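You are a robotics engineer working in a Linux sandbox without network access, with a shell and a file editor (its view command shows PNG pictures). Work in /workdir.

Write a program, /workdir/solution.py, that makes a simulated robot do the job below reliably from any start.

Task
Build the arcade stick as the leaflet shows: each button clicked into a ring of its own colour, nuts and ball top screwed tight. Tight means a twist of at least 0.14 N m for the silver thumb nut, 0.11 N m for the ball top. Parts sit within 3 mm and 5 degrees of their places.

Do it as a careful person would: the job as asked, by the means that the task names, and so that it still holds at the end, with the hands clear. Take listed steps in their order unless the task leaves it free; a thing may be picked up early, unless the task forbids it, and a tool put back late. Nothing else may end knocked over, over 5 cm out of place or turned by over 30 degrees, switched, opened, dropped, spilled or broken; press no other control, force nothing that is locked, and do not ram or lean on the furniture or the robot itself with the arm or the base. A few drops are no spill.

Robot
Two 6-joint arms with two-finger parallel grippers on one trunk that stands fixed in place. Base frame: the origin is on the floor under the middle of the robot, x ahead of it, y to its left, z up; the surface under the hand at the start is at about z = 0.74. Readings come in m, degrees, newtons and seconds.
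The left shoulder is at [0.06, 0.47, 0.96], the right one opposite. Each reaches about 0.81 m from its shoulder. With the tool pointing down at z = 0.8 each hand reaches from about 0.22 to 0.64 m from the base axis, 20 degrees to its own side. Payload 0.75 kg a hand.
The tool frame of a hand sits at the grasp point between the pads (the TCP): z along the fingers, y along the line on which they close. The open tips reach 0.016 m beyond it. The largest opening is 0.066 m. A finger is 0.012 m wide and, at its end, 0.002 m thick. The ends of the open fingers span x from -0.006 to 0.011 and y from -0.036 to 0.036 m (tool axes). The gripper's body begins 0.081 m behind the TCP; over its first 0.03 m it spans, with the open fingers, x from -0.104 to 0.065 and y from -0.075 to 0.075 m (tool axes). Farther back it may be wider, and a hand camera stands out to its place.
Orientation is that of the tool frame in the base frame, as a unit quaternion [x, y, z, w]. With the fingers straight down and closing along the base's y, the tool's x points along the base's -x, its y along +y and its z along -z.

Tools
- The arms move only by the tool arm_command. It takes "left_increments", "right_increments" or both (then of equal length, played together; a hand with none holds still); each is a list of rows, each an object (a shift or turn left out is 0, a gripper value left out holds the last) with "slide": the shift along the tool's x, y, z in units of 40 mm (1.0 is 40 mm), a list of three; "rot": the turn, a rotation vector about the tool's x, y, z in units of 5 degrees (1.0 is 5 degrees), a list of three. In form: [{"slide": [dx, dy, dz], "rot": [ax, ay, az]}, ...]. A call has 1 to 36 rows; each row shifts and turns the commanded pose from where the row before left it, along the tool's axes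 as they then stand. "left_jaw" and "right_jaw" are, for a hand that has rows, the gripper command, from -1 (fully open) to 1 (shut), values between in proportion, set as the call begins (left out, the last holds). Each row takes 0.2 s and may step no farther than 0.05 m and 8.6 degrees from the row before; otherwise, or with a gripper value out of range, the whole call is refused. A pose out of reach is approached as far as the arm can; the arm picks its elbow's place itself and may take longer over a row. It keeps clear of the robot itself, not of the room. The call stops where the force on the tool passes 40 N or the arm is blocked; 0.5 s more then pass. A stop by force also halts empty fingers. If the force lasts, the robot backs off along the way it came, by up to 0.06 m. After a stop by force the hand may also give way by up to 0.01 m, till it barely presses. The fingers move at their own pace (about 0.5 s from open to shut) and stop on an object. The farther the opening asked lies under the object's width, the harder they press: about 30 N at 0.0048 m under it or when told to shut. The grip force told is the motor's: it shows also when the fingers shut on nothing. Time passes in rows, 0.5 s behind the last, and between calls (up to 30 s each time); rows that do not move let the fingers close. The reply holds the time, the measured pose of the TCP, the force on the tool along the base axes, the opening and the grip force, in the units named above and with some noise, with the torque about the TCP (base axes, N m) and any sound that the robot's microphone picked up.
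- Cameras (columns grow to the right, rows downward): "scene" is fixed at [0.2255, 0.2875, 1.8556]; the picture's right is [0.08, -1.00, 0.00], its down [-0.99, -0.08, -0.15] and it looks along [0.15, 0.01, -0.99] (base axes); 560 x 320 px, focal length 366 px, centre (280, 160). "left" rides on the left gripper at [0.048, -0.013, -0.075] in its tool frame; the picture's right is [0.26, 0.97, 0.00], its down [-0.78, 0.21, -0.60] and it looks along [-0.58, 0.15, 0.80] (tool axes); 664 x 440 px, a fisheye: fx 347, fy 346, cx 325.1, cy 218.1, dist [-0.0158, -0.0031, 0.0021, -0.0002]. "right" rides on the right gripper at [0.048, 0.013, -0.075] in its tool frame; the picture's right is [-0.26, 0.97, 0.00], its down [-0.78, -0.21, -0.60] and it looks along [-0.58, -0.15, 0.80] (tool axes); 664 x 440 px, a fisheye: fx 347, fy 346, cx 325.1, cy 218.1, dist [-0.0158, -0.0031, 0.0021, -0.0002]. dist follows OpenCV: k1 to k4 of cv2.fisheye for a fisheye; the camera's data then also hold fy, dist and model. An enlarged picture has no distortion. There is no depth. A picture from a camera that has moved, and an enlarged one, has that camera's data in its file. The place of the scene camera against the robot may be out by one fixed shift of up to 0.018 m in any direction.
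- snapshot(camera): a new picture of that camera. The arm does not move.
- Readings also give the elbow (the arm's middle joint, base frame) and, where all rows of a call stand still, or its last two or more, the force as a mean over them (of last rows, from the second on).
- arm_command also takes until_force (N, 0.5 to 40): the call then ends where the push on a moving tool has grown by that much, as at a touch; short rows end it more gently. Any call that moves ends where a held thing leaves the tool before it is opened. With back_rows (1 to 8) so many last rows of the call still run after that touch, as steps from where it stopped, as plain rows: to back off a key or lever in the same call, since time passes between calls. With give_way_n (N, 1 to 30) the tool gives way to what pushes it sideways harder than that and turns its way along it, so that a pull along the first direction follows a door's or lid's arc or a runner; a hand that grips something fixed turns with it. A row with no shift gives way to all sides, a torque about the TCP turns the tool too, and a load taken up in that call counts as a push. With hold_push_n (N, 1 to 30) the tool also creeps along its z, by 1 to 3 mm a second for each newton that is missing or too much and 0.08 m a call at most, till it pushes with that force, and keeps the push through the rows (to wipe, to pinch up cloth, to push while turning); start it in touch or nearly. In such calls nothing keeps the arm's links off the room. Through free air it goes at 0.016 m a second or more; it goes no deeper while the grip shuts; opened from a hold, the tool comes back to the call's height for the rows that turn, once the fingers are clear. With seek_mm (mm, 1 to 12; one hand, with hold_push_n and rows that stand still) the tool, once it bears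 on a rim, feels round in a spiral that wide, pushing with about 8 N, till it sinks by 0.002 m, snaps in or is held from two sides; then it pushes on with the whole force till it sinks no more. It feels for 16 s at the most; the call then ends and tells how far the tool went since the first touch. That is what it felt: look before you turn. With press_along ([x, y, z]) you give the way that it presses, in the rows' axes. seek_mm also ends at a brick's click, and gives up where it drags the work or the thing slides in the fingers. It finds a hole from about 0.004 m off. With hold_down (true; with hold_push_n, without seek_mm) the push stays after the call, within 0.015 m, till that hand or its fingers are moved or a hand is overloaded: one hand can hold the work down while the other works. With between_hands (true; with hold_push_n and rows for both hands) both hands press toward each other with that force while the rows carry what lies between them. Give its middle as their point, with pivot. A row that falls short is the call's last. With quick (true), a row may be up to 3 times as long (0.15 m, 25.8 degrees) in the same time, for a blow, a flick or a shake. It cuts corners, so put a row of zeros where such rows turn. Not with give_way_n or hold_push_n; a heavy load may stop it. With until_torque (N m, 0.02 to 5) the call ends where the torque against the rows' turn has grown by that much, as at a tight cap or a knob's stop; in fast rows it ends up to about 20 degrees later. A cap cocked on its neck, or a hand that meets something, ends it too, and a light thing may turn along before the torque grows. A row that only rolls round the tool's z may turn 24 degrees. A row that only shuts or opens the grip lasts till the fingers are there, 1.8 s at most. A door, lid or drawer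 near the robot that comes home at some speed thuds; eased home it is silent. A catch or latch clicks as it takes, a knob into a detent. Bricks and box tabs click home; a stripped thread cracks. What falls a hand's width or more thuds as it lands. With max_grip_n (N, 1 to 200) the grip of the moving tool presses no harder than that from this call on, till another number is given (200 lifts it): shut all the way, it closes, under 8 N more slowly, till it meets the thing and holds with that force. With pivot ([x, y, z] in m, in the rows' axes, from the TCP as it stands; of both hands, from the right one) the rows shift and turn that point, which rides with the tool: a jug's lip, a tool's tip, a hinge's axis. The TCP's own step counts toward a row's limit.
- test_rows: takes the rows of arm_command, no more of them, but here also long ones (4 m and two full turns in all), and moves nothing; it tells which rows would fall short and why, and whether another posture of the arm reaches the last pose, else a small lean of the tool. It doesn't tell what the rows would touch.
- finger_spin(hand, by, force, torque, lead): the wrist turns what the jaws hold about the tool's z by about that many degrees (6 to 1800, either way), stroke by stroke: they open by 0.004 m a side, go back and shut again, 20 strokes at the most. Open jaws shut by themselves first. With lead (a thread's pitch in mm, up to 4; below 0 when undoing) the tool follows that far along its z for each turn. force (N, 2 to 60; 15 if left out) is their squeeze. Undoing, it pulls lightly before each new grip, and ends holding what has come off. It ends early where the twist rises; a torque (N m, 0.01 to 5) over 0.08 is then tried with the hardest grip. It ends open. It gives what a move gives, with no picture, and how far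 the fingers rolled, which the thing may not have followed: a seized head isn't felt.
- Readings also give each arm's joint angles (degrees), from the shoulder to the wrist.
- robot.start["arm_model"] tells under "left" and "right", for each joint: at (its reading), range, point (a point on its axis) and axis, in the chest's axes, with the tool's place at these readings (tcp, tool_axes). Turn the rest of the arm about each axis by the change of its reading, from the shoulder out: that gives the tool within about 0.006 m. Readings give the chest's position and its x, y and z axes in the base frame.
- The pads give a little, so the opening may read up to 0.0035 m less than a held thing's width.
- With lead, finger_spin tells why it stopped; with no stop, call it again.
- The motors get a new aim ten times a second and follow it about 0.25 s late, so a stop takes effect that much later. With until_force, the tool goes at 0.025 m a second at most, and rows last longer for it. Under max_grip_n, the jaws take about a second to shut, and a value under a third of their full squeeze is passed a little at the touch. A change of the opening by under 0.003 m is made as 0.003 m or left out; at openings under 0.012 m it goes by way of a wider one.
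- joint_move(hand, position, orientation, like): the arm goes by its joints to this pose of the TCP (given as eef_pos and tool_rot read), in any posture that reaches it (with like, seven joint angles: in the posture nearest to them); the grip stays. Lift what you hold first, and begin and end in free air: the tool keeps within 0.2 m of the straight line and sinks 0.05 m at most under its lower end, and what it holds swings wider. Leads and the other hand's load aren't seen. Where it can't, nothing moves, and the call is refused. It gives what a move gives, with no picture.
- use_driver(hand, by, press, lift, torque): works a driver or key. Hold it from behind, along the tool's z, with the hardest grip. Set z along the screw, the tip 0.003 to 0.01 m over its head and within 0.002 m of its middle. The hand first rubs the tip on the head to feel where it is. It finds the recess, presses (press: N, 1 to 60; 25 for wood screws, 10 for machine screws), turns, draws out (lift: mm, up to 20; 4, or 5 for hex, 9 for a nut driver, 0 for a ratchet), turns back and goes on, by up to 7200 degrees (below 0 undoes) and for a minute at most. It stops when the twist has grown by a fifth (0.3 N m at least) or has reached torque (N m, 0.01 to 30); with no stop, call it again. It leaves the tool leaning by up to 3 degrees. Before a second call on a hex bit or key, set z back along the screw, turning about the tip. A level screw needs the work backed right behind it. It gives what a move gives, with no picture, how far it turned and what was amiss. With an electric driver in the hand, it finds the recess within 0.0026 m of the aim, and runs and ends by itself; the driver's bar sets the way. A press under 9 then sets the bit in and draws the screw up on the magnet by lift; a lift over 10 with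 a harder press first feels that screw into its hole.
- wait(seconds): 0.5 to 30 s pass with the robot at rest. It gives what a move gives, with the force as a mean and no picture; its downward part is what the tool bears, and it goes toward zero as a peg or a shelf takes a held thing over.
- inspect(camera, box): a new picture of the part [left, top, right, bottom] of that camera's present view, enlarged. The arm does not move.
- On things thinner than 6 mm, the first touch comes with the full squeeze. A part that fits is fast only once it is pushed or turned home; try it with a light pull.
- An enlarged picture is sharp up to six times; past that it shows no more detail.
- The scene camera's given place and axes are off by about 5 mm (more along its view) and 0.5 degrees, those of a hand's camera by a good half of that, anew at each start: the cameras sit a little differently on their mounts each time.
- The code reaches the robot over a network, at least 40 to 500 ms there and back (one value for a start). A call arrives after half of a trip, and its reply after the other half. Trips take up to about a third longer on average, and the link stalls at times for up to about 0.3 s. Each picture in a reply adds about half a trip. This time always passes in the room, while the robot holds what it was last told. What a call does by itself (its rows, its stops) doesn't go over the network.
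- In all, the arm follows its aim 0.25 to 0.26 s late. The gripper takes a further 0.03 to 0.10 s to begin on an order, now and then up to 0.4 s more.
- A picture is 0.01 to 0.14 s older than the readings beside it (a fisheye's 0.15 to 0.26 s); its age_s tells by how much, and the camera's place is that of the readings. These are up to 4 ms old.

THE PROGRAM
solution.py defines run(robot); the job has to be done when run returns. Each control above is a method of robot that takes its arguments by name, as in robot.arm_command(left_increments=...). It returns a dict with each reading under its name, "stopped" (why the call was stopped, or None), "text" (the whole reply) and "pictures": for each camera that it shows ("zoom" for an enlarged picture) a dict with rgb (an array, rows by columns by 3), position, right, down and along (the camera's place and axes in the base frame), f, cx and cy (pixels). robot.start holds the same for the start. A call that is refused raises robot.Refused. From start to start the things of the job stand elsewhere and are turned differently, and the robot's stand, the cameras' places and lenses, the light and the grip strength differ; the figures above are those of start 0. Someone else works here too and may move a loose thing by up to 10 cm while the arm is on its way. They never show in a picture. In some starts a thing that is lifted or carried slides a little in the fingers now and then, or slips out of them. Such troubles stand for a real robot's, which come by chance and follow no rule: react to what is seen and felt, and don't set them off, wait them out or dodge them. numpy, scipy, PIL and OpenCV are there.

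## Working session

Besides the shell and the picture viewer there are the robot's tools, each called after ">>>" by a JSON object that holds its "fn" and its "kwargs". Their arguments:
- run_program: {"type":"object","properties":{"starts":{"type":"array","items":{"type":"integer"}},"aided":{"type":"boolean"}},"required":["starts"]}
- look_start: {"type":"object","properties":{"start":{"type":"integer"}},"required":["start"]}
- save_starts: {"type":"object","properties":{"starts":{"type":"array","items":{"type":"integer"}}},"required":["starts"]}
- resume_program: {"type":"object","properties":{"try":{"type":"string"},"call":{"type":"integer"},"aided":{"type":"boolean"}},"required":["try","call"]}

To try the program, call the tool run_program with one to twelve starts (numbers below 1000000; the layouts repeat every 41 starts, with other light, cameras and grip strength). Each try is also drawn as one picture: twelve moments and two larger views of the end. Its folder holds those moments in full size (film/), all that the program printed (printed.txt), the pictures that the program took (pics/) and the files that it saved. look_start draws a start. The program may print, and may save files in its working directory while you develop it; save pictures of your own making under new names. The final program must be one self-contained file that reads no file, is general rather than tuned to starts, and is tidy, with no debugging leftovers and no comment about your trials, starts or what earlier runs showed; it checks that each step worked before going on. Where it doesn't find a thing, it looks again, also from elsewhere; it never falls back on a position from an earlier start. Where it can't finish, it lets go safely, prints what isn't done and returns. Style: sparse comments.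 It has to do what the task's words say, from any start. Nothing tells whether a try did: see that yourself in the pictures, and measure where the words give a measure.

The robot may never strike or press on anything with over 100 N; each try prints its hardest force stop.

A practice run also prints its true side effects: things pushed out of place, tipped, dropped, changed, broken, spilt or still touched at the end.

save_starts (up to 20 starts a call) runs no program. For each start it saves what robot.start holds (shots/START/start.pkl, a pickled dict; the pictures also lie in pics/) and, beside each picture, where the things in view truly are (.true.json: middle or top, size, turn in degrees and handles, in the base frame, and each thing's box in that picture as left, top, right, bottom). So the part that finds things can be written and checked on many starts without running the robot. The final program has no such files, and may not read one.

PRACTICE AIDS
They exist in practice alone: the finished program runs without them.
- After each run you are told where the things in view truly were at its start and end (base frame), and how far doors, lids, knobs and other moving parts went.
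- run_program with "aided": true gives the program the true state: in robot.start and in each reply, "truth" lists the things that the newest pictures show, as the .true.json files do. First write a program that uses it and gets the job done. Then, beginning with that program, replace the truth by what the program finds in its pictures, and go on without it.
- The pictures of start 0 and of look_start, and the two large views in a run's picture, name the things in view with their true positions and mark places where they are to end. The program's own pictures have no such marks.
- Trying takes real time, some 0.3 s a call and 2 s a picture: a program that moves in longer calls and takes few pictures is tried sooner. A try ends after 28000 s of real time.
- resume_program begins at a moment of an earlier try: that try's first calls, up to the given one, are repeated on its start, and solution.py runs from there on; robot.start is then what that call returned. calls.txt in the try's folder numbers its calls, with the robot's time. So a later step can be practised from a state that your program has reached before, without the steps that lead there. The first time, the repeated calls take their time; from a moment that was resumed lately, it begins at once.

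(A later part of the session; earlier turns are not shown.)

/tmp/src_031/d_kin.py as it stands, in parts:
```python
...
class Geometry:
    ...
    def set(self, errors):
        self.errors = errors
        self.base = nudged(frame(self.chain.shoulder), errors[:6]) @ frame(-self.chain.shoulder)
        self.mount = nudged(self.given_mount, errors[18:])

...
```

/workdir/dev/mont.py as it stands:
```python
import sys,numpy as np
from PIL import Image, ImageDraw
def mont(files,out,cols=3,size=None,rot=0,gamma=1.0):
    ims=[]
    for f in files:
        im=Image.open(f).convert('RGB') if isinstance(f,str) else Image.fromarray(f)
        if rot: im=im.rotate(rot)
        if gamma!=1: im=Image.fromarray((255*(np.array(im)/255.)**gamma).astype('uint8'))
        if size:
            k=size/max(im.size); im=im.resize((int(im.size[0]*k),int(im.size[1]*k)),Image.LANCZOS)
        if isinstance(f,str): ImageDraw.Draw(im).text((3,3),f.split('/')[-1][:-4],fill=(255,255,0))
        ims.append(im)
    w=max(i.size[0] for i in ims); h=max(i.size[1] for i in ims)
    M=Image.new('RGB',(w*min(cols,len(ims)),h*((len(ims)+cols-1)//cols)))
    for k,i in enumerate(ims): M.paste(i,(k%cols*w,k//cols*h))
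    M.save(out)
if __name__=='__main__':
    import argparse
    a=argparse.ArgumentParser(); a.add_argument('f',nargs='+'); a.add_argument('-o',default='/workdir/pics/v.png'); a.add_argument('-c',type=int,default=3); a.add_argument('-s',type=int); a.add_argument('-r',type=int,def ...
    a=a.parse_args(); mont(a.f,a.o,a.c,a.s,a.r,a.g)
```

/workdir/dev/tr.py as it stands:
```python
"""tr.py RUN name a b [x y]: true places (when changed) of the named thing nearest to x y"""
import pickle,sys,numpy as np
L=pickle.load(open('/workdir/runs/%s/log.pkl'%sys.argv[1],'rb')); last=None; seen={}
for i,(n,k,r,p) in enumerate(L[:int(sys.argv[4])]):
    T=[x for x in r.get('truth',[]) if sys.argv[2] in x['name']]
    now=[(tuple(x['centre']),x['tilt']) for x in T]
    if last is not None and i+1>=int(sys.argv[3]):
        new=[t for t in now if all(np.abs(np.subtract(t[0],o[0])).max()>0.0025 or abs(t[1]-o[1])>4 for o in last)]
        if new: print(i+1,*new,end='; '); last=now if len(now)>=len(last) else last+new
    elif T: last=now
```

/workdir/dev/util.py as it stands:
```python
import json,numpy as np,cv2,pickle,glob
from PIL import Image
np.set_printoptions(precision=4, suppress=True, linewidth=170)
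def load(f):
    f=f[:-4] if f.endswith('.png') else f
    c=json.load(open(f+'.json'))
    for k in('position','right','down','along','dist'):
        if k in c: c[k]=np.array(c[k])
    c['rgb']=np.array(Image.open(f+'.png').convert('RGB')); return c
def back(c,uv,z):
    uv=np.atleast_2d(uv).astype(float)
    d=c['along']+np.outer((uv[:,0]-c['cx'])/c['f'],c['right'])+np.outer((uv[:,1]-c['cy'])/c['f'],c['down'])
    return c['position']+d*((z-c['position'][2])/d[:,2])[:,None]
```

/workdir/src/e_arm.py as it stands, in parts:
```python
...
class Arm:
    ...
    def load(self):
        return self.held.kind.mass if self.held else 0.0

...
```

```bash
cd /workdir; cat src/f_bench.py; sed -n 95,200p src/c_models.py | cut -c1-170
```

```text
# ---------------------------------------------------------------- the bench

class Part:
    """A part as last seen; once it is built in, `seat` is its place in the case's axes. It is `felt` when a
    touch has told which way up it is."""

    def __init__(self, kind, T, colour=None):
        self.kind, self.T, self.colour, self.seat, self.felt = kind, T, colour, None, False

    @property
    def middle(self):
        return apply(self.T, self.kind.height / 2 * UP)


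class Terrain:
    """Heights over the bench, with every solid grown sideways by a margin."""

    CELL, CORNER, SIZE = 0.002, np.array([-0.2, -1.1]), (650, 1100)

    def __init__(self, solids, ground, margin):
        heights = np.full(self.SIZE, ground, np.float32)
        for corners in sorted(solids, key=lambda corners: corners[:, 2].max()):
            outline = cv2.convexHull(self.cells(corners)[:, ::-1].copy())
            cv2.fillConvexPoly(heights, outline, max(ground, float(corners[:, 2].max())))
        span = 2 * round(margin / self.CELL) + 1
        self.heights = cv2.dilate(heights, cv2.getStructuringElement(cv2.MORPH_ELLIPSE, (span, span)))

    @classmethod
    def cells(cls, points):
        return np.round((points[..., :2] - cls.CORNER) / cls.CELL).astype(np.int32)

    @classmethod
    def index(cls, points):
        return tuple(np.moveaxis(np.clip(cls.cells(points), 0, np.array(cls.SIZE) - 1), -1, 0))

    def clearance(self, points):
        return float((points[:, 2] - self.heights[self.index(points)]).min())


class Bench:
    """Both arms, their calibration, the things around them, and safe ways between those."""

    TABLE, MAT = 0.745, 0.008
    WALLS = [grid((-1, 1), (0.625, 1.5), [1]), grid((0.59, 1), (-1.5, 1.5), [1])]

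    def __init__(self, robot):
        self.robot = robot
        self.arms = [Arm(robot, hand) for hand in HANDS]
        self.calibration = Calibration(arm.geometry for arm in self.arms)
        self.case = self.site = None
        self.parts = []
        # Like the walls, in the axes of the case's first site; till it is found, all that the stand may cover.
        self.easels = [frame([0.21, y, -0.01]) for y in (-0.15, 0.14)]

    @property
    def ground(self):
        return self.case.T[2, 3] - 0.002 if self.case else self.TABLE

    @property
    def lid(self):
        """The panel, once it lies on the case."""
        return next((part for part in self.parts if part.kind is PANEL and part.seat is not None), None)

    def loose(self, kind=None, colour=None):
        held = [arm.held for arm in self.arms]
        return [part for part in self.parts if part.seat is None and part not in held
                and kind in (None, part.kind) and colour in (None, part.colour)]

    def things(self, without=None):
        held = [arm.held for arm in self.arms]
        things = [(part.kind.shape, part.T) for part in self.parts if part is not without and part not in held]
        return things + ([(CASE, self.case.T)] if self.case and without is not self.case else [])

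    def terrain(self, margin, without=None, ground=None, trunk=0.152):
        solids = [apply(T, solid.corners) for shape, T in self.things(without) for solid in shape.solids]
        fixed = self.WALLS + [apply(T, step) for T in self.easels for step in EASEL_STEPS]
        solids += [apply(self.site, corners) for corners in fixed] if self.case else []
        return Terrain(solids + [grid((-0.2, trunk), (-0.55, 0.55), [1.2])], ground or self.ground, margin)

    def travel(self, arm, T, opening=None, headroom=0.012):
        """Up as far as needed, across, and down to T."""
        for other in self.arms:
            if other is not arm and not other.parked and T is not None:
                self.travel(other, None)
        home = frame([0.275, arm.chain.shoulder[1] * (0.95 if arm.hand == "left" else 0.8), 1.0], DOWN)
        goal, start = home if T is None else arm.within_reach(T), arm.T
        opening = None if arm.held else opening
        body, terrain = arm.body(opening or 0), self.terrain(headroom, trunk=0.115)
        if norm(gap(goal, start)[:2]) > 0.03:
            tallest = LEVER.height if self.loose(LEVER) and not arm.held else BALL.height
            terrain.heights = np.maximum(terrain.heights, self.ground + tallest)
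        floor = min(start[2, 3], goal[2, 3]) if self.case else 1.0
        for via, height in itertools.product(([], [home]), floor + np.arange(0, 0.3, 0.012)):
            poses = [arm.within_reach(lifted(P, max(0.0, height - P[2, 3]))) for P in (start, *via, goal)]
            if any(arm.geometry.joints(P) is None for P in poses[1:]):
                continue
            if arm.geometry.joints(poses[0]) is None:
                poses = poses[1:]
            across = arm.way(poses[1:], 0.012, 6 * DEG, arm.joints(poses[0])) or [arm.joints(poses[0])]
            if all(terrain.clearance(apply(arm.geometry.tool(q), body)) > headroom for q in across):
                break
        else:
            raise Trouble("no free way")
        ends = [P for P, near in ((poses[0], start), (poses[-1], goal)) if norm(gap(P, near)) > 0.001]
        poses = [P for P in poses if any(P is end for end in ends) or not (P is poses[0] or P is poses[-1])] + [goal]
        heavy = arm.load > 0.15
        stride, turn = (0.02, 8 * DEG) if heavy else (0.03, 14 * DEG) if arm.held else (0.05, 18 * DEG)
        if not arm.follow(arm.way(poses, stride, turn), 1, opening=opening, quick=not heavy):
            raise Trouble(f"the {arm.hand} arm was stopped on its way: {arm.stopped}")
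        arm.parked = T is None

    def viewpoints(self, arm, point, distance):
        """Poses from which the camera sees a point between the fingers, with the sight line's lean and the joints."""
        sight = DOWN @ unit([-0.45, -0.12 * arm.chain.side, 0.88])
        terrain, body = self.terrain(0.04), hand_points(arm.OPEN)[::3]
        outward = unit((point - arm.chain.shoulder) * [1, 1, 0])
        leans = [(0, 0)] + list(itertools.product((15, 30, 45, 60), (0, -45, 45, -100, 100, 180)))
        for (lean, side), turn in itertools.product(np.array(leans) * DEG, np.arange(0, 360, 20) * DEG):
            along = np.sin(lean) * rot_z(side) @ outward - np.cos(lean) * UP
            R = swing(-UP, along) @ rot_z(turn) @ swing(sight, -UP) @ DOWN
            T = frame(point - along * distance / np.cos(lean) ** 0.7 - R @ arm.geometry.mount[:3, 3], R)
            if R[2, 2] < -0.6 and T[0, 3] > 0.22 and arm.chain.side * T[1, 3] < 0.1:
                q = arm.geometry.joints(T, spare=0.015)
                if q is not None and abs(q[3]) < 55 * DEG and terrain.clearance(apply(T, body)) > 0.04:
                    yield T, lean, q

    def look_at(self, arm, point, distance):
        """Takes the camera to a near view of a point from well above."""
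        options = list(self.viewpoints(arm, point, distance))
        if options:
            self.travel(arm, min(options, key=lambda o: 4 * o[1] + np.abs(o[2] - arm.q).max())[0], arm.OPEN)
        return bool(options)

    def nearer_arm(self, point):
        return min(self.arms, key=lambda arm: norm(point - arm.chain.shoulder))

    def away(self, point):
        return norm((point - self.nearer_arm(point).chain.shoulder)[:2])

    def cover(self, arm, view, without=None):
        """Brings a view up to date with the calibration and with what may hide a thing in it."""
        tool = arm.geometry.tool(*view.posture)
        view.T, view.blockers = tool @ arm.geometry.mount, [(fingers(arm.width, 0.7), tool)] + self.things(without)
        if arm.held and arm.held is not without:
            view.blockers.append((arm.held.kind.shape, tool @ arm.grip))
        return view

    @staticmethod
    def seek(view, shape, guess, span, turns=(0,), grain=0.002):
        """The best fit of a shape within `span` of a guess."""
        extent = np.abs(shape.samples[:, :2]).max()
        plan = Plan(view, guess[:3, 3] + UP * shape.samples[:, 2].mean(), span + 1.3 * extent, grain)
        poses = [frame(guess[:3, 3], rot_z(turn) @ guess[:3, :3]) for turn in turns]
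        doubt = spread(0.02, 0.02, 0.015, 4 * DEG, 4 * DEG, 6 * DEG)
        return best_fit(view, shape, plan.best_places(shape, poses, span) or [guess], doubt, 4 * grain, 0.6, 20)

    def sight(self, arm, view):
        """Fits the case in a view and improves the calibration by it."""
        self.cover(arm, view, self.case)
        doubt = self.calibration.doubt(arm.geometry, view.posture, self.case.T[:3, 3], self.case)
        span = 3 * np.sqrt(np.trace(doubt[:3, :3])) + 0.2 * np.sqrt(doubt[5, 5])
        if span > 0.015:
            fit = self.seek(view, CASE, self.case.T, min(span + 0.01, 0.08), np.arange(-9, 10, 3) * DEG)
        else:
            fit = best_fit(view, CASE, [self.case.T], 4 * doubt, max(span / 2, 0.002), 0.6)
        trace('sight', arm.hand, 'span %.0f' % (span * 1e3), fit, self.case.T, view, CASE)
        good = fit.score > 0.42 and fit.count > 200
        if good:
            self.calibration.add(arm.geometry, view, fit, self.case)
            self.site = self.case.T
            beside = apply(fit.T, grid((-0.125, -0.11, 0.11), np.linspace(-0.13, 0.13, 9), [0]))
            arm.mat_tints += list(tint(view.sample(view.project(beside[view.sees(beside)]), 2)))
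        return good

    def track_case(self, arm, view, T=None, doubt=None, span=0.015):
        """Where a view shows the case, given where it is expected, and the doubt that is left."""
        T = self.case.T if T is None else T
        doubt = spread(1.5 * MM, 1.5 * MM, 1.2 * MM, 0.2 * DEG, 0.2 * DEG, 0.4 * DEG) if doubt is None else doubt
        shape = LID if self.lid else CASE
        fit = best_fit(self.cover(arm, view, self.lid or self.case), shape, [T], doubt, 0.004, 0.55)
        if fit.count > 60 and fit.score < 0.42:
            turns = np.arange(-4, 4.1, 2 * min(1, 0.015 / span)) * DEG * span / 0.015
            fit = max(fit, self.seek(view, shape, T, span, turns), key=lambda fit: fit.score)
        trace('track', arm.hand, '', fit, T, view, shape)
        if fit.count > 150 and fit.score < 0.3:
            raise Trouble("the case is not where it was")
        if fit.count < 60 or fit.score < 0.42:
            return T, doubt
        self.case.T = frame([*fit.T[:2, 3], self.case.T[2, 3]], rot_z(yaw_of(fit.T)))
        for part in self.parts:
            part.T = part.T if part.seat is None else self.case.T @ part.seat
        return fit.T, np.linalg.inv(np.linalg.inv(doubt) + fit.information) + 2 * Calibration.FLOOR

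    def sight_fingers(self, arm):
        view = arm.picture()
        fit = fit_shape(view, fingers(arm.width), arm.T, spread(*[4 * MM] * 3, *[0.3 * DEG] * 3), 0.005)
        trace('fingers', arm.hand, '', fit, arm.T)
        if fit.score > 0.6:
            self.calibration.add(arm.geometry, view, fit)
        return self.cover(arm, view)

    def find_case(self):
        arm = self.arms[0]
        for y, height in ((0.22, 0.42), (0.1, 0.36), (0.33, 0.36), (0.0, 0.42)):
            middle = np.array([0.44, y, self.TABLE])
            self.look_at(arm, middle, height)
            view = self.sight_fingers(arm)
            rough = self.seek(view, CASE, frame(middle), 0.25, np.arange(-12, 13, 4) * DEG, 0.003)
            trace('rough', '', '', rough, frame(middle), view, CASE)
            view = self.cover(arm, arm.picture(rough.T[:3, 3], 0.36))
            fit = self.seek(view, CASE, rough.T, 0.02, np.arange(-4, 5, 2) * DEG)
            trace('case', '', '', fit, frame(middle), view, CASE)
            if fit.score > 0.5 and fit.count > 250:
                level = frame([*fit.T[:2, 3], self.TABLE], rot_z(yaw_of(fit.T)))
                self.case = Landmark(level, spread(0.05, 0.05, 0.01, 0.05 * DEG, 0.05 * DEG, 10 * DEG))
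                self.calibration.add(arm.geometry, view, fit, self.case)
                self.site = self.case.T
                return
        raise Trouble("the case was not found")

    def calibrate(self, arm):
        """Looks at the case from the poses that tell the most about the arm's errors."""
        sighted, tried = 0, []
        for _ in range(14):
            middle = self.case.T[:3, 3] + 0.02 * UP
            options = [o for distance in (0.26, 0.31, 0.36) for o in self.viewpoints(arm, middle, distance)
                       if all(np.abs(o[2] - q).max() > 12 * DEG for q in tried)]

            def worth(option):
                doubt = self.calibration.doubt(arm.geometry, (option[2], 0.0), middle, self.case)
                news = np.linalg.slogdet(doubt)[1] if sighted else 0.0
                return news - 3 * option[1] - 0.3 * np.abs(option[2] - arm.q).max() + 3 * abs(option[0][1, 0])

            if not options:
                break
            T, _, q = max(options, key=worth)
            tried.append(q)
            self.travel(arm, T, arm.OPEN)
            if sighted < 2:
                self.sight_fingers(arm)
            sighted += self.sight(arm, arm.picture(middle, 0.3))
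            if sighted == 7:
                break
        if sighted < 4:
            raise Trouble(f"the {arm.hand} arm could not be calibrated")

    def fit_easel(self, view):
        middle = self.site @ frame([0.25, 0, -0.01])
        poses = [middle @ frame([0, y, 0], rot_z(turn * DEG))
                 for y, turn in grid(np.arange(-0.15, 0.16, 0.05), range(-16, 17, 2))]
        starts = Plan(view, middle[:3, 3], (0.2, 0.5), 0.004).best_places(EASEL, poses, 0.07, 12) or [middle]
        fit = best_fit(view, EASEL, starts, spread(0.02, 0.02, 0.003, 0.5 * DEG, 10 * DEG, 5 * DEG), 0.012)
        sides = np.sum(visible_edges(view, EASEL, fit.T)[0][:, 2] > 0)
        trace('easel', '', 'sides %d' % sides, fit, middle, view, EASEL)
        if fit.score > 0.72 and sides > 18 and fit.count > sides + 25:
            return inv(self.site) @ frame(fit.T[:3, 3], rot_z(yaw_of(fit.T)))

    def find_easel(self):
        for y in (0.0, 0.12, -0.12):
            point = apply(self.site, [0.18, y, 0])
            arm = self.nearer_arm(point)
            found = self.fit_easel(self.cover(arm, arm.picture())) if self.look_at(arm, point, 0.36) else None
            if found is not None:
                self.easels = [found]
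                return
    shape = Shape(8).line((0, -215, 0), (0, 215, 0), (-1, 0, 0), 1)
    shape.solids.append(Hull([(x, y, z) for x, z in ((0, 0), (200, 330), (400, 0)) for y in (-215, 215)]))
    shape.pitch = 4
    for side in (-1, 1):
        shape.line((0, side * 215, 0), (60, side * 215, 100), (0, side, 0), 1)
    return shape


def lever_shape():
    shape = Shape(1).box((-26, 26), (-26, 26), (0, 32)).cylinder(11, (32, 42))
    return shape.cylinder(4.5, (42, 85), rims=(1,)).cylinder(3, (85, 93), rims=())


def nut_shape():
    shape = Shape(0.6).cylinder(7, (0.5, 4.3), rims=()).cylinder(6.5, (0, 0.5), rims=(0,)).cylinder(10.8, (4.3, 14))
    return shape.circle(3.85, 0, polarity=-1).circle(3.85, 14, polarity=-1).knurl(10.8, (4.8, 13.5), 24)


def button_shape():
    shape = Shape(0.8).circle(12.5, 0).cylinder(14.6, (2.5, 20.1), rims=(0,), rounded=True)
    shape.cylinder(16.5, (20.1, 23.4), rounded=True).cylinder(12.1, (23.4, 29), rims=(1,), rounded=True)
    shape.solids.append(Hull(np.vstack([ring(24) * 12.5, ring(24) * 14.6 + 2.5 * UP, ring(12) * 8 + 29.5 * UP])))
    return shape


class Grasp:
    """The tool's frame T in a part's axes, from where the pads touch, how far the tips go past that and the width
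    between them (mm), the way the fingers close, and the tool's pitch about that line and slant to it (degrees).
    A part that rights itself when let go may be set down askew by `tip`, which keeps the hand off the ground."""

    def __init__(self, touch, depth, width, pitch, slant=0, heading=0.0, off_axis=2.5, drawback=0, askew=0):
        self.width, self.pad = width * MM, np.array([off_axis, 0, 16 - depth]) * MM
        self.touch = np.array(touch) * MM + UP * self.width * abs(np.sin(slant * DEG)) / 4
        R = rot_z(heading * DEG) @ rot([slant * DEG, 0, 0]) @ rot_y(pitch * DEG) @ DOWN
        self.T, self.slanted = frame(self.touch - R @ self.pad, R), slant != 0
        askew = np.clip(abs(pitch) - 25, 0, askew)
        self.tip = frame(self.touch, rot_y(-np.sign(pitch) * askew * DEG)) @ frame(-self.touch)
        self.drawback = drawback + self.slanted + askew / 30


def grasps(touch, depth, width, pitches=(-57, *range(-50, 51, 10), 57), slants=(0,), **options):
    return [Grasp(touch, depth, width, pitch, slant, **options) for pitch in pitches for slant in slants]


class Kind:
    """A sort of part: its grasps, makeshift ones that only serve to move it, its colours (None for grey), in how many
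    turns it looks alike, the tilts in degrees at which it may have come to rest, the heights of stands that it may lie
    on, and the share of its edges that a fit has to find."""

    def __init__(self, name, shape, proper, makeshift=(), colours=(None,), turns=24, tilts=(), stands=(), passing=0.36,
                 mass=0.0):
        self.name, self.shape, self.grasps, self.makeshift = name, shape, proper, list(makeshift)
        self.colours, self.tilts, self.stands, self.passing = colours, tilts, stands, passing
        self.mass, self.round = mass, turns > 4
        self.turns = np.array([frame(R=rot_z(2 * np.pi * k / turns)) for k in range(turns)])
        self.corners = np.vstack([solid.corners for solid in shape.solids])
        edges = shape.samples[::2 if self.round else 3, :3]
        self.points = np.vstack([self.corners, edges] + ([] if self.round else [edges * [1, 1, 0]]))
        self.radius, self.height = np.hypot(*self.corners.T[:2]).max(), self.corners[:, 2].max()
        self.girth = self.corners[:, :2].max(0).min()
        self.reach = 0.0 if self.round else 0.7 * self.radius

    def alike(self, T):
        """The poses in which it looks as in T; a round part has a level y axis in the first."""
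        if self.round and tilt_of(T) > 3 * DEG:
            T = frame(T[:3, 3], rot_z(np.arctan2(T[1, 2], T[0, 2])) @ rot_y(tilt_of(T)))
        return T @ self.turns

    def resting(self, spot, R):
        """Its pose when it is turned by R and lies on a spot."""
        middle = R @ UP * min(self.height / 2, 0.016)
        return frame(spot - [*middle[:2], (self.corners @ R[2]).min()], R)


CASE, LID = case_shape(), panel_shape(RIM)
CASE_BLOCK = Shape().block((-82, 82), (-132, 132), (0, PANEL_TOP))
EASEL = easel_shape()
EASEL_STEPS = [grid((0.6 * z - 0.002, 0.4), (-0.222, 0.222), [z + 0.013]) for z in np.arange(0, 0.33, 0.01)]
ASLANT, ALL_ROUND, STEEP = (-30, -15, 0, 15, 30), range(-135, 136, 15), range(-30, 31, 5)
PANEL = Kind("panel", panel_shape(), grasps((-1, -3, 2), 8, 22, heading=-40.1), turns=1, mass=0.2)
BOARD = Kind("board", board_shape(), grasps((0, 0, 10), 4.5, 14),
             grasps((0, 0, 10), 4.5, 14, ASLANT, (-32, -24, -16, -8, 8, 16, 24, 32)), ["green"], 2, [13])
WEIGHT = Kind("weight", weight_shape(), grasps((0, 0, 10), 4, 34),
              grasps((0, 0, 10), 4, 34, ASLANT, (-18, -12, -6, 6, 12, 18))
              + [grasp for x in (0, 44)
                 for grasp in grasps((x, 0, 12), 2.5, 34, range(-45, 46, 5), range(-18, 19, 2), drawback=3)],
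              turns=2, tilts=[8], passing=0.42, mass=0.47)
LEVER = Kind("lever unit", lever_shape(), grasps((0, 0, 23), 6, 52),
             grasps((0, 0, 25), 5, 52, ASLANT, (-8, 8)) + grasps((0, 0, 18), 8, 52, ALL_ROUND, askew=22),
             turns=4, tilts=[10, 90], mass=0.1)
NUT = Kind("nut", nut_shape(), grasps((0, 0, 9), 5, 21.2, STEEP, off_axis=0),
           grasps((0, 0, 9), 4, 21.2, ALL_ROUND, askew=22)
           + grasps((0, 0, 7.5), 3, 21.2, (-140, -130, 130, 140), off_axis=3.6),
           tilts=[20, 50, 70, 90, 130, 180], passing=0.26)
BUTTON = Kind("button", button_shape(), grasps((0, 0, 21.7), 6, 33), grasps((0, 0, 21.7), 6, 33, ALL_ROUND, askew=22),
              ["red", "yellow", "green", "blue"], tilts=[18, 50, 84, 115, 180])
WASHER = Kind("washer", Shape(0.8).cylinder(20, (0, 3)).circle(5.4, 3),
              grasps((0, 0, 1.5), 4.5, 40) + grasps((0, 0, 1.5), 1.5, 40, (-5, 0, 5), drawback=3),
              grasps((0, 0, 1.5), 1.4, 40, (-40, -30, -20, -12), off_axis=7.1, drawback=5),
              turns=48, tilts=[15], stands=[0.012])
SLEEVE = Kind("sleeve", Shape(0.5).cylinder(7.53, (0, 29)).circle(5.7, 29), grasps((0, 0, 19), 6, 14.8),
              grasps((0, 0, 14.5), 3.5, 14.8, ALL_ROUND, askew=12), ["orange"], tilts=[70, 90])
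BALL = Kind("ball top", Shape(0.8).ball(17.1, 17), grasps((0, 0, 17), 8, 34.2, off_axis=1.5), colours=["red"],
            passing=0.5)
OVERTURNED = frame([0, 0, 0.0183], rot_y(np.pi))
COUNTS = {PANEL: 1, BOARD: 1, WEIGHT: 1, LEVER: 1, NUT: 4, BUTTON: 8, WASHER: 1, SLEEVE: 1, BALL: 1}
```

```bash
cd /workdir; ls runs* 2>/dev/null | tail -5; cat dev/brief.sh; ls -d */ | head -60; ls tries 2>/dev/null | tail -14
```

```text
031_start26
031_start27
031_start28
031_start29
031_start30
#!/bin/bash
# brief.sh RUN from to [extra grep -v]
awk -v a=$2 -v b=$3 '$1+0>=a && $1+0<=b' /workdir/runs/$1/log.txt | grep -v "patch\|ident\|width 0\|apart\|checkpoint\|trying again${4:+\\|$4}" | sed 's/twist/tw/; s/width/w/; s/pic[0-9]*$//; s/<run_path>.Trouble: //' | awk '/  turn /{n++; l=$0; next} / sink /{m++; s=$0; next} {if(m){sub(/.*sink/,"",s); print "    " m " sinks ->" s}; m=0; if(n){sub(/.*turn/,"",l); print "    " n " turns ->" l}; n=0; $2=""; print}' | cut -c1-${W:-115}
__pycache__/
dev/
pics/
runs/
shots/
src/
start0/
```

```bash
cd /workdir; grep -n "Trouble\|stopped\|trying again" runs/031_start20/log.txt | cut -c1-170 | head -30; echo; grep -n "Trouble\|trying again" runs/031_start21/log.txt | cut -c1-170 | head -30; echo;  grep -n "Trouble\|trying again" runs/031_start24/log.txt | cut -c1-170 | head
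```

```text
488: 682 1186s    > arm_command {'stopped': 'stopped in row 11 (right hand): the held thing left the tool; the commanded pose is now the measured one'}
489:the right arm was stopped on its way: stopped in row 11 (right hand): the held thing left the tool; the commanded pose is now the measured one; trying again
490: 682 1186s TROUBLE <run_path>.Trouble: the right arm was stopped on its way: stopped in row 11 (right hand): the held thing left the tool; the commanded pose is now t
970:something is in the fingers' way at the washer; trying again
971:1486 2554s TROUBLE <run_path>.Trouble: something is in the fingers' way at the washer
975:1501 2580s    > arm_command {'stopped': 'stopped in row 7 (left hand): the force on the tool passed its limit at 41 N (the readings are from after the stop); the comm
977:something is in the fingers' way at the washer; trying again
978:1501 2580s TROUBLE <run_path>.Trouble: something is in the fingers' way at the washer
986:something is in the fingers' way at the washer; trying again
987:1519 2610s TROUBLE <run_path>.Trouble: something is in the fingers' way at the washer
993:something is in the fingers' way at the washer; trying again
994:1537 2641s TROUBLE <run_path>.Trouble: something is in the fingers' way at the washer
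1000:something is in the fingers' way at the washer; trying again
1001:1555 2671s TROUBLE <run_path>.Trouble: something is in the fingers' way at the washer
1006:something is in the fingers' way at the washer; trying again
1007:1569 2695s TROUBLE <run_path>.Trouble: something is in the fingers' way at the washer
1012:something is in the fingers' way at the washer; trying again
1013:1584 2725s TROUBLE <run_path>.Trouble: something is in the fingers' way at the washer
1021:something is in the fingers' way at the washer; trying again
1022:1609 2767s TROUBLE <run_path>.Trouble: something is in the fingers' way at the washer

340:the nut is not where it was; trying again
341: 402  586s TROUBLE <run_path>.Trouble: the nut is not where it was
625:the right arm was stopped on its way: stopped in row 14 (right hand): the held thing left the tool; the commanded pose is now the measured one; trying again
626: 883 1243s TROUBLE <run_path>.Trouble: the right arm was stopped on its way: stopped in row 14 (right hand): the held thing left the tool; the commanded pose is now t
704:the button is not where it was; trying again
705:1024 1458s TROUBLE <run_path>.Trouble: the button is not where it was
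710:the button is not where it was; trying again
711:1035 1471s TROUBLE <run_path>.Trouble: the button is not where it was
716:the button is not where it was; trying again
717:1046 1485s TROUBLE <run_path>.Trouble: the button is not where it was
722:the button is not where it was; trying again
723:1057 1498s TROUBLE <run_path>.Trouble: the button is not where it was
730:the fingers missed the button; trying again
731:1076 1524s TROUBLE <run_path>.Trouble: the fingers missed the button
737:the fingers missed the button; trying again
738:1093 1547s TROUBLE <run_path>.Trouble: the fingers missed the button
742:the button is not where it was; trying again
743:1102 1557s TROUBLE <run_path>.Trouble: the button is not where it was
811:the fingers missed the button; trying again
812:1201 1712s TROUBLE <run_path>.Trouble: the fingers missed the button

161:the weight is not on its seat; trying again
162: 172  244s TROUBLE <run_path>.Trouble: the weight is not on its seat
169:the weight slipped out; trying again
170: 194  269s TROUBLE <run_path>.Trouble: the weight slipped out
178:the weight slipped out; trying again
179: 214  293s TROUBLE <run_path>.Trouble: the weight slipped out
187:the fingers missed the weight; trying again
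188: 237  324s TROUBLE <run_path>.Trouble: the fingers missed the weight
```

```bash
cd /workdir; W=150 dev/brief.sh 031_start20 1425 1522 | head -60; echo; python3 dev/tr.py 031_start20 case 1 1620 | cut -c1-150 | head -20
```

```text
1428  grasp [ 0.3 0.9 -0.2 -0. 0.1 0. ] opening 0.045 lift 0.3
1431  grip button 0.58/222 [ 0.4 0.4 0.1 0.1 -0. -0. ]
1433  grip button 0.52/224 [-0.3 -0.2 0.1 -0.2 0.7 0. ]
1433  track right 0.68/266 [-2.5 0.3 0.6 -0.1 0. -0. ]
1434  grip button 0.53/223 [ 0. 0. -0.1 -0.4 0.1 0. ]
1434  track right 0.68/265 [ 0.3 0.4 0.7 -0.1 0. -0. ]
1436  grip button 0.50/224 [ 0. 0. 0.1 0.5 -0.2 0. ]
1436  track right 0.68/245 [-0.1 -0.4 -0.5 -0. 0.1 -0. ]
1438  tap [-0. -0.] [-0.6026 -0.4691]
    7 sinks -> [ 1.2  1.1 -2.6 -0.2 -0.2 -0.3] 9.2
1449  track right 0.77/389 [-0.2 0.1 0.5 -0.1 0.1 0.1]
1450  measure button 0.68/205 [ 0.1 -0.2 0.1 -0.3 0.4 -0. ]
1453  > arm_command {'heard': 'snap'}
1453  press 16 19.8 [-0.9 -0.4 0.9 -0.1 -0.2 0.2]
1455  ===== the washer at (0, 78) mm in the case
1455  route washer right [ 0. -10. 0.] [ 0.522 -0.072 0.755] [ 0.276 -0.026 0.743] relay 49 10.85
1457  measure washer 0.70/279 [-1.5 -0.7 0.9 0.2 0.1 -0.1]
1461  grasp [-0.7 -0.4 -1.2 0.1 -0.1 -0.1] opening 0.052 lift 0.8
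1468  grip washer 0.61/241 [ 1.1 0.6 -0.1 -0.3 -0.2 0. ]
1470  grip washer 0.63/239 [ 0.1 0.2 -0.3 0.5 -0.4 -0. ]
1476  route washer left [0. 0. 0.] [ 0.276 -0.024 0.743] [0.36 0.21 0.805] 6.016
1479  measure washer 0.72/278 [-0.9 -4.7 2.6 -0.3 0.1 -0. ]
1486  grasp [ 1.6 -2.1 5.2 -0.9 -0.4 -0.5] opening 0.052 lift 25.2
1486  TROUBLE something is in the fingers' way at the washer
1492  track left 0.73/596 [ 0.3 -0.3 0.5 -0.2 0.1 -0.1]
1492  route washer left [0. 0. 0.] [ 0.275 -0.029 0.746] [0.361 0.21 0.805] 0.09368
1494  measure washer 0.76/278 [ 1.3 5.7 -0.1 -0.3 -0. 0. ]
1501  > arm_command {'stopped': 'stopped in row 7 (left hand): the force on the tool passed its limit at 41 N (the readings are from after the stop); 
1501  grasp [ 0.2 -0.4 8.7 -0.3 0.1 0.2] opening 0.052 lift 4.6
1501  TROUBLE something is in the fingers' way at the washer
1507  track left 0.51/610 [-0.2 1.7 0.6 -0.3 -0.1 0.1]
1507  route washer left [0. 0. 0.] [ 0.276 -0.023 0.746] [0.361 0.211 0.805] 0.1284
1509  measure washer 0.62/280 [-2.7 -5.7 0. 0.1 0.1 -0.1]
1519  grasp [ 1.7 -2.4 8.4 -0.8 -0.3 -0.2] opening 0.052 lift 36.1
1519  TROUBLE something is in the fingers' way at the washer
```

```bash
cd /workdir; awk '$1+0>=868 && $1+0<=1080' runs/031_start21/log.txt | grep -v "apart\|checkpoint" | cut -c1-170 | head -110
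```

```text
 868 1220s track left 0.84/251 [-0.1  0.2  0.9 -0.   0.  -0. ] pic868
 869 1220s measure nut 0.38/207 [-1.3  1.1  0.5  0.   0.2 -0. ] pic869
 869 1220s ===== the button at (15, 16) mm in the case
 871 1223s track left 0.74/828 [-0.3  0.2  1.  -0.  -0.   0.1] pic871
 871 1223s rings ['red', 'red', 'yellow', 'yellow', 'green', 'green', 'blue', 'blue']
 871 1223s route button right [0. 0. 0.] [ 0.41  -0.075  0.744] [0.344 0.003 0.747] relay 49 3.02
 874 1230s measure button 0.69/252 [ 1.2  1.   1.7  0.3 -0.2  0.1] pic874
 879 1236s grasp [-0.1 -0.1  0.7  0.2  0.1  0.1] opening 0.045 lift 1.4
 880 1237s width 0.0314
 882 1239s grip button 0.59/226 [ 0.3  0.1 -0.8 -0.5  1.9 -0. ] pic882
 883 1243s    > arm_command {'stopped': 'stopped in row 14 (right hand): the held thing left the tool; the commanded pose is now the measured one'}
 883 1243s TROUBLE <run_path>.Trouble: the right arm was stopped on its way: stopped in row 14 (right hand): the held thing left the tool; the commanded pose is now the m
 890 1255s track left 0.71/912 [-0.4  0.4  0.7 -0.  -0.  -0. ] pic890
 890 1255s route button right [0. 0. 0.] [ 0.341 -0.137  0.744] [0.344 0.003 0.747] relay 49 3.016
 893 1262s measure button 0.69/252 [ 0.6 -2.3  2.1  0.1 -0.1  0.1] pic893
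 897 1266s grasp [ 0.  -0.2  0.3  0.1 -0.1  0.2] opening 0.045 lift 0.7
 898 1268s width 0.0314
 900 1270s grip button 0.53/226 [ 0.1  0.1 -0.5  0.1  1.5 -0. ] pic900
 902 1274s grip button 0.48/227 [-0.1 -0.1  0.1 -0.2  0.2 -0. ] pic902
 908 1283s route button left [0. 0. 0.] [0.344 0.003 0.747] [0.451 0.196 0.79 ] 4.235e-06
 911 1290s measure button 0.67/249 [-0.1 -1.  -1.3 -0.3 -0.3  0. ] pic911
 924 1304s grasp [-2.2 -1.2  0.7  0.2 -0.4 -0. ] opening 0.045 lift 8.4
 925 1305s width 0.0314
 927 1307s grip button 0.50/238 [-0.7  0.7 -1.3  0.6  2.6  0.1] pic927
 929 1312s grip button 0.55/233 [-0.   0.  -1.5  0.2  1.1  0. ] pic929
 929 1312s track left 0.75/363 [ 0.3  0.2  0.6  0.  -0.   0. ] pic929
 930 1312s grip button 0.54/234 [ 0.  -0.  -0.1  0.   0.   0. ] pic930
 930 1312s track left 0.74/364 [ 0.1 -0.1  0.1 -0.  -0.   0. ] pic930
 932 1314s grip button 0.52/230 [-0.1  0.1  0.3  0.2  0.3  0. ] pic932
 932 1314s track left 0.72/311 [ 0.3 -0.2 -0.4 -0.  -0.  -0. ] pic932
 933 1315s tap [-0. -0.] [-0.5541  0.8763]
 933 1315s    sink [ 0.6  0.  16.6 -0.1  0.1 -0.1] -0.8
 934 1316s    sink [-2.4  0.1  9.8  0.1  1.  -0.3] 0.7
 935 1317s    sink [-2.   0.4  9.   0.1  1.  -0.3] 0.5
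 936 1319s    sink [ 0.3 -0.7  4.4 -0.2  0.2 -0.2] -0.7
 937 1320s    sink [ 0.6 -0.7 -0.9 -0.2  0.2 -0.2] -0.6
 938 1321s    sink [ 0.7 -0.9 -3.8 -0.3  0.  -0.3] -0.5
 939 1322s    sink [ 0.8 -0.9 -4.1 -0.3 -0.  -0.3] 4.7
 944 1328s track left 0.74/442 [-0.3  0.1  0.7  0.  -0.  -0. ] pic944
 945 1328s measure button 0.71/206 [0.  0.1 0.6 0.1 0.6 0. ] pic945
 949 1335s    > arm_command {'heard': 'snap'}
 949 1335s   press 16 18.5 [-0.7  1.3  0.7  0.1 -0.   0.1]
 951 1338s ===== the button at (-27, 16) mm in the case
 954 1344s survey right [-0.1 -0.2  0. ] left 309 ['button']
 958 1350s   ident button tilt 0 filled 0.53 merit -0.26 red 0.11/266 [5.8 0.5 0.1 0.  0.  0. ] pic958
 958 1350s   ident ball top tilt 0 filled 0.53 merit -0.36 red 0.15/134 [4.  2.1 1.8 0.  0.  0. ] pic958
 958 1350s   ident button tilt 119 filled 0.61 merit -0.12 red 0.28/299 [  4.8 -10.5  25.1   0.    0.    0. ] pic958
 958 1350s patch [0.391 0.026 0.747] girth 18.1 red hidden 0.30 -> None
 958 1350s survey left [ 0.1  -0.12 -0.  ] left 282 ['button']
 960 1356s survey left [ 0.1  0.2 -0. ] left 229 ['button']
 962 1358s survey left [-0.06  0.28 -0.  ] left 201 ['button']
 964 1360s survey left [-0.1   0.36 -0.  ] left 182 ['button']
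 966 1364s survey left [-0.14  0.08  0.  ] left 172 ['button']
 968 1366s survey left [-0.1  0.   0. ] left 166 ['button']
 971 1371s survey right [-0.14 -0.36 -0.  ] left 144 ['button']
 974 1374s   ident washer tilt 0 filled 0.19 merit -0.52 None 0.02/289 [ 4.   1.8 20.3  0.   0.   0. ] pic974
 974 1374s   ident washer tilt 16 filled 0.23 merit -0.53 None 0.03/290 [-11.   -1.4   5.2   0.    0.    0. ] pic974
 974 1374s patch [ 0.25  -0.173  0.739] girth 18.0 None hidden 0.14 -> None
 974 1374s survey right [ 0.14 -0.36  0.  ] left 113 ['button']
 976 1378s survey right [ 0.22 -0.24 -0.  ] left 93 ['button']
 979 1384s survey left [ 0.1  0.  -0. ] left 84 ['button']
 981 1386s survey left [ 0.1   0.08 -0.  ] left 76 ['button']
 983 1390s survey left [-0.14  0.44 -0.  ] left 68 ['button']
 985 1393s survey left [ 0.18  0.52 -0.  ] left 43 ['button']
 987 1396s survey left [ 0.34  0.44 -0.  ] left 33 ['button']
 989 1399s survey left [ 0.26  0.08 -0.  ] left 31 ['button']
 991 1402s survey left [ 0.26 -0.08 -0.  ] left 28 ['button']
 994 1408s survey right [ 0.26 -0.2  -0.  ] left 25 ['button']
 997 1412s   ident button tilt 0 filled 0.63 merit -0.25 red 0.11/284 [ 4.9 12.   0.2  0.   0.   0. ] pic997
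 997 1412s   ident ball top tilt 0 filled 0.73 merit -0.25 red 0.25/134 [ 3.3  7.8 -0.6  0.   0.   0. ] pic997
 997 1412s   ident button tilt 121 filled 0.61 merit -0.14 red 0.26/296 [ 4.6 -6.2 26.3  0.   0.   0. ] pic997
 997 1412s patch [0.392 0.025 0.747] girth 12.7 red dark hidden 0.03 -> None
 997 1412s survey right [-0.1  -0.48  0.  ] left 14 ['button']
 999 1416s survey right [-0.1  -0.56  0.  ] left 12 ['button']
1003 1421s   ident button tilt 0 filled 0.10 merit -0.52 None 0.06/242 [-10.7   5.8   8.2   0.    0.    0. ] pic1003
1003 1421s   ident button tilt 83 filled 0.16 merit -0.25 None 0.35/301 [-13.4  -8.9  14.7   0.    0.    0. ] pic1003
1003 1421s patch [0.248 0.143 0.739] girth 10.8 green hidden 0.27 -> None
1003 1421s survey left [-0.1  -0.08  0.  ] left 11 ['button']
1005 1427s survey left [-0.18  0.16  0.  ] left 10 ['button']
1007 1430s survey left [ 0.34  0.16 -0.  ] left 7 ['button']
1009 1433s survey left [ 0.26  0.   -0.  ] left 6 ['button']
1012 1440s survey right [ 0.34 -0.48  0.  ] left 2 ['button']
1014 1443s survey right [ 0.26 -0.28  0.  ] left 1 ['button']
1017 1449s survey left [-0.14  0.56 -0.  ] left 0 ['button']
1019 1453s   ident button tilt 0 filled 0.55 merit 0.25 red 0.61/221 [13.3 14.2  3.1  0.   0.   0. ] pic1019
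1021 1455s   ident button tilt 0 filled 0.55 merit 0.27 red 0.63/214 [22.  14.4  3.1  0.   0.   0. ] pic1021
1021 1455s route button left [0. 0. 0.] [0.406 0.194 0.806] [0.409 0.195 0.79 ] 0.02033
1023 1458s measure button 0.25/246 [-2.7  4.7 -4.9 -0.1 -0.  -0.7] pic1023
1024 1458s TROUBLE <run_path>.Trouble: the button is not where it was
1030 1466s track left 0.70/730 [ 0.1 -0.1  0.7 -0.  -0.   0.1] pic1030
1032 1469s   ident button tilt 0 filled 0.55 merit 0.26 red 0.62/215 [21.7 14.3  2.9  0.   0.   0. ] pic1032
1032 1469s route button left [0. 0. 0.] [0.406 0.193 0.805] [0.409 0.195 0.79 ] 0.01725
1034 1471s measure button 0.25/246 [-2.5  5.  -4.6 -0.1 -0.1 -0. ] pic1034
1035 1471s TROUBLE <run_path>.Trouble: the button is not where it was
1041 1480s track left 0.70/732 [-0.1  0.3  0.6  0.  -0.  -0. ] pic1041
1043 1482s   ident button tilt 0 filled 0.55 merit 0.26 red 0.62/215 [22.1 14.2  3.   0.   0.   0. ] pic1043
1043 1482s route button left [0. 0. 0.] [0.406 0.193 0.805] [0.409 0.196 0.79 ] 0.02078
1045 1485s measure button 0.26/245 [-2.4  5.  -4.7 -0.  -0.  -0.7] pic1045
1046 1485s TROUBLE <run_path>.Trouble: the button is not where it was
1052 1493s track left 0.69/734 [ 0.1 -0.1  0.6 -0.  -0.  -0. ] pic1052
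1054 1496s   ident button tilt 0 filled 0.55 merit 0.24 red 0.60/214 [21.7 14.   2.7  0.   0.   0. ] pic1054
1054 1496s route button left [0. 0. 0.] [0.406 0.193 0.805] [0.409 0.196 0.79 ] 0.01857
1056 1498s measure button 0.26/246 [-2.5  4.9 -4.3 -0.1 -0.1 -0.4] pic1056
1057 1498s TROUBLE <run_path>.Trouble: the button is not where it was
1063 1507s track left 0.70/731 [-0.2 -0.1  0.8 -0.  -0.  -0.1] pic1063
1065 1509s   ident button tilt 0 filled 0.55 merit 0.28 red 0.64/215 [22.1 14.1  2.8  0.   0.   0. ] pic1065
1065 1509s route button left [0. 0. 0.] [0.406 0.193 0.805] [0.409 0.195 0.79 ] 0.02094
1067 1511s measure button 0.46/208 [-2.5  4.8 -8.4  0.   0.  -2.8] pic1067
1071 1516s grasp [ 0.  -0.2 -0.1 -0.1  0.2  0.2] opening 0.045 lift 0.5
1072 1518s width 0
```

```bash
cd /workdir; ls runs/031_start21/ | head -20; ls runs/031_start21/pics | grep -E "^0?(95[6-8]|99[5-7])" ; ls runs/031_start20/pics | grep -E "^(147[0-9]|149[0-9])" | head -20; cat dev/tr.py; cat dev/state.py
```

```text
calls.txt
extra.pkl
film
film.png
fits.pkl
log.pkl
log.txt
pics
printed.txt
solution.py
start.pkl
state118.pkl
state1207.pkl
state145.pkl
state201.pkl
state238.pkl
state266.pkl
state398.pkl
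state558.pkl
state695.pkl
1478_left.json
1478_left.png
1479_zoom.json
1479_zoom.png
1490_right.json
1490_right.png
1492_zoom.json
1492_zoom.png
1493_right.json
1493_right.png
"""tr.py RUN name a b [x y]: true places (when changed) of the named thing nearest to x y"""
import pickle,sys,numpy as np
L=pickle.load(open('/workdir/runs/%s/log.pkl'%sys.argv[1],'rb')); last=None; seen={}
for i,(n,k,r,p) in enumerate(L[:int(sys.argv[4])]):
    T=[x for x in r.get('truth',[]) if sys.argv[2] in x['name']]
    now=[(tuple(x['centre']),x['tilt']) for x in T]
    if last is not None and i+1>=int(sys.argv[3]):
        new=[t for t in now if all(np.abs(np.subtract(t[0],o[0])).max()>0.0025 or abs(t[1]-o[1])>4 for o in last)]
        if new: print(i+1,*new,end='; '); last=now if len(now)>=len(last) else last+new
    elif T: last=now
"""exec this: st(run,call) gives the checkpointed Builder under the present sources"""
import glob as _g
for _f in sorted(_g.glob('/workdir/src/[a-y]_*.py'))+['/workdir/dev/logged.py']: exec(compile(open(_f).read(),_f,'exec'))
class Refused(Exception): pass
class _L: log=[];fits=[];time=0;pics=0;first=0; Refused=RuntimeError
LOG=_L()
def st(run,call=None):
    if call is None: call=max(int(f.split('state')[-1][:-4]) for f in _g.glob('/workdir/runs/%s/state*.pkl'%run))
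    return restore(run,call)[0]
def calls(run): return sorted(int(f.split('state')[-1][:-4]) for f in _g.glob('/workdir/runs/%s/state*.pkl'%run))
def show_parts(b):
    print('case',b.case.T[:3,3].round(3)); print('; '.join('%s %s %s t%.0f'%(p.kind.name,p.colour or '',p.middle.round(3),tilt_of(p.T)/DEG) for p in b.loose()))
def levelmap(b,places=()):
    L=b.levels; im=np.zeros(L.shape+(3,),'u1'); im[np.abs(L-b.ground)<.003]=(90,120,200); im[np.abs(L-b.ground+.008)<.003]=(90,170,110)
    H=b.terrain(0.001).heights; im[H>b.ground+.002]=(230,200,120)
    for T in places: cv2.circle(im,tuple(int(v) for v in Terrain.cells(T[:3,3])[::-1]),2,(255,0,0),-1)
    return im[150:550,250:1000][::-1,::-1]
import sys; sys.path.insert(0,'/workdir/dev')
from util import load as _load
from mont import mont
def views(run,b,kinds=('snapshot',),upto=10**9):
    """(call, arm, View) of a run's hand pictures under b's calibration"""
    d='/workdir/runs/'+run; L=pickle.load(open(d+'/log.pkl','rb')); F=sorted((f for f in _g.glob(d+'/pics/*.png') if '/000_' not in f),key=lambda f:int(f.split('/')[-1].split('_')[0])); k=-1
    for i,(n,kw,r,p) in enumerate(L[:upto]):
        if 'left_eef_pos' in r: last=r
        k+=bool(p)
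        if n in kinds and kw['camera'] in HANDS:
            a=b.arms[HANDS.index(kw['camera'])]; a.note(last); T=a.geometry.tool(a.q); v=View(_load(F[k]),T@a.geometry.mount,[(fingers(a.width,.7),T)]); v.posture=a.q,0.; v.tool=T; yield i+1,a,v
def draw(view,items,k=1,gamma=0.7):
    im=(255*(view.rgb/255.)**gamma).astype('u1'); im=cv2.resize(im,None,fx=k,fy=k,interpolation=cv2.INTER_CUBIC)
    for i,(sh,T) in enumerate(items):
        for u in visible_edges(view,sh,T)[1]: cv2.circle(im,tuple(np.round(((u+0.5)*k-0.5)*16).astype(int)),20,[(255,0,255),(0,255,255),(255,255,0)][i%3],-1,cv2.LINE_AA,4)
    return im
```

```bash
cd /workdir; ls runs/031_start21/pics | sort -n | awk -F_ '$1>=945 && $1<=1000' | grep png | tr '\n' ' '; echo; python3 - <<'E'
import pickle,numpy as np
for run,name,rng in (('031_start20','ase',(1,1620)),('031_start21','utton',(880,1000))):
    L=pickle.load(open('/workdir/runs/%s/log.pkl'%run,'rb'))
    last=None
    for i,(n,k,r,p) in enumerate(L):
        if not rng[0]<=i+1<=rng[1]: continue
        T=[x for x in r.get('truth',[]) if name in x['name']]
        if name=='utton': T=[x for x in T if abs(x['centre'][0]-0.4)<0.03 and abs(x['centre'][1]-0.03)<0.03]
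        for x in T[:1]:
            v=(x['name'],tuple(x['centre']),x.get('tilt'),x.get('turn'))
            if last is None or np.abs(np.subtract(v[1],last[1])).max()>0.002: print(run,i+1,n,v); last=v
    print({k:v for k,v in T[0].items()} if T else None)
    names=set(x['name'] for e in L for x in e[2].get('truth',[])); print(names)
E
```

```text
949_zoom.png 952_zoom.png 953_right.png 959_right.png 962_right.png 971_zoom.png 972_left.png 987_left.png 989_left.png 990_left.png 992_left.png 
None
{'encoder board', 'blue arcade button', 'lever unit', 'red arcade button', 'shaft sleeve', 'green arcade button', 'yellow arcade button', 'steel weight', 'silver thumb nut', 'dust washer', 'button panel'}
031_start21 883 arm_command ('red arcade button', (0.378, 0.026, 0.766), 128, None)
031_start21 914 arm_command ('red arcade button', (0.376, 0.029, 0.766), 133, None)
031_start21 915 arm_command ('red arcade button', (0.373, 0.029, 0.766), 128, None)
031_start21 916 arm_command ('red arcade button', (0.377, 0.029, 0.766), 134, None)
031_start21 918 arm_command ('red arcade button', (0.372, 0.025, 0.766), 114, None)
031_start21 921 arm_command ('red arcade button', (0.374, 0.027, 0.765), 113, None)
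031_start21 923 arm_command ('red arcade button', (0.375, 0.029, 0.765), 113, None)
031_start21 925 arm_command ('red arcade button', (0.401, 0.027, 0.765), 128, None)
{'name': 'red arcade button', 'centre': [0.401, 0.027, 0.766], 'size': [0.033, 0.033, 0.03], 'yaw': 135.0, 'tilt': 128, 'foot_top_z': [0.739, 0.792]}
{'encoder board', 'blue arcade button', 'lever unit', 'red arcade button', 'shaft sleeve', 'green arcade button', 'yellow arcade button', 'steel weight', 'silver thumb nut', 'dust washer', 'button panel'}
```

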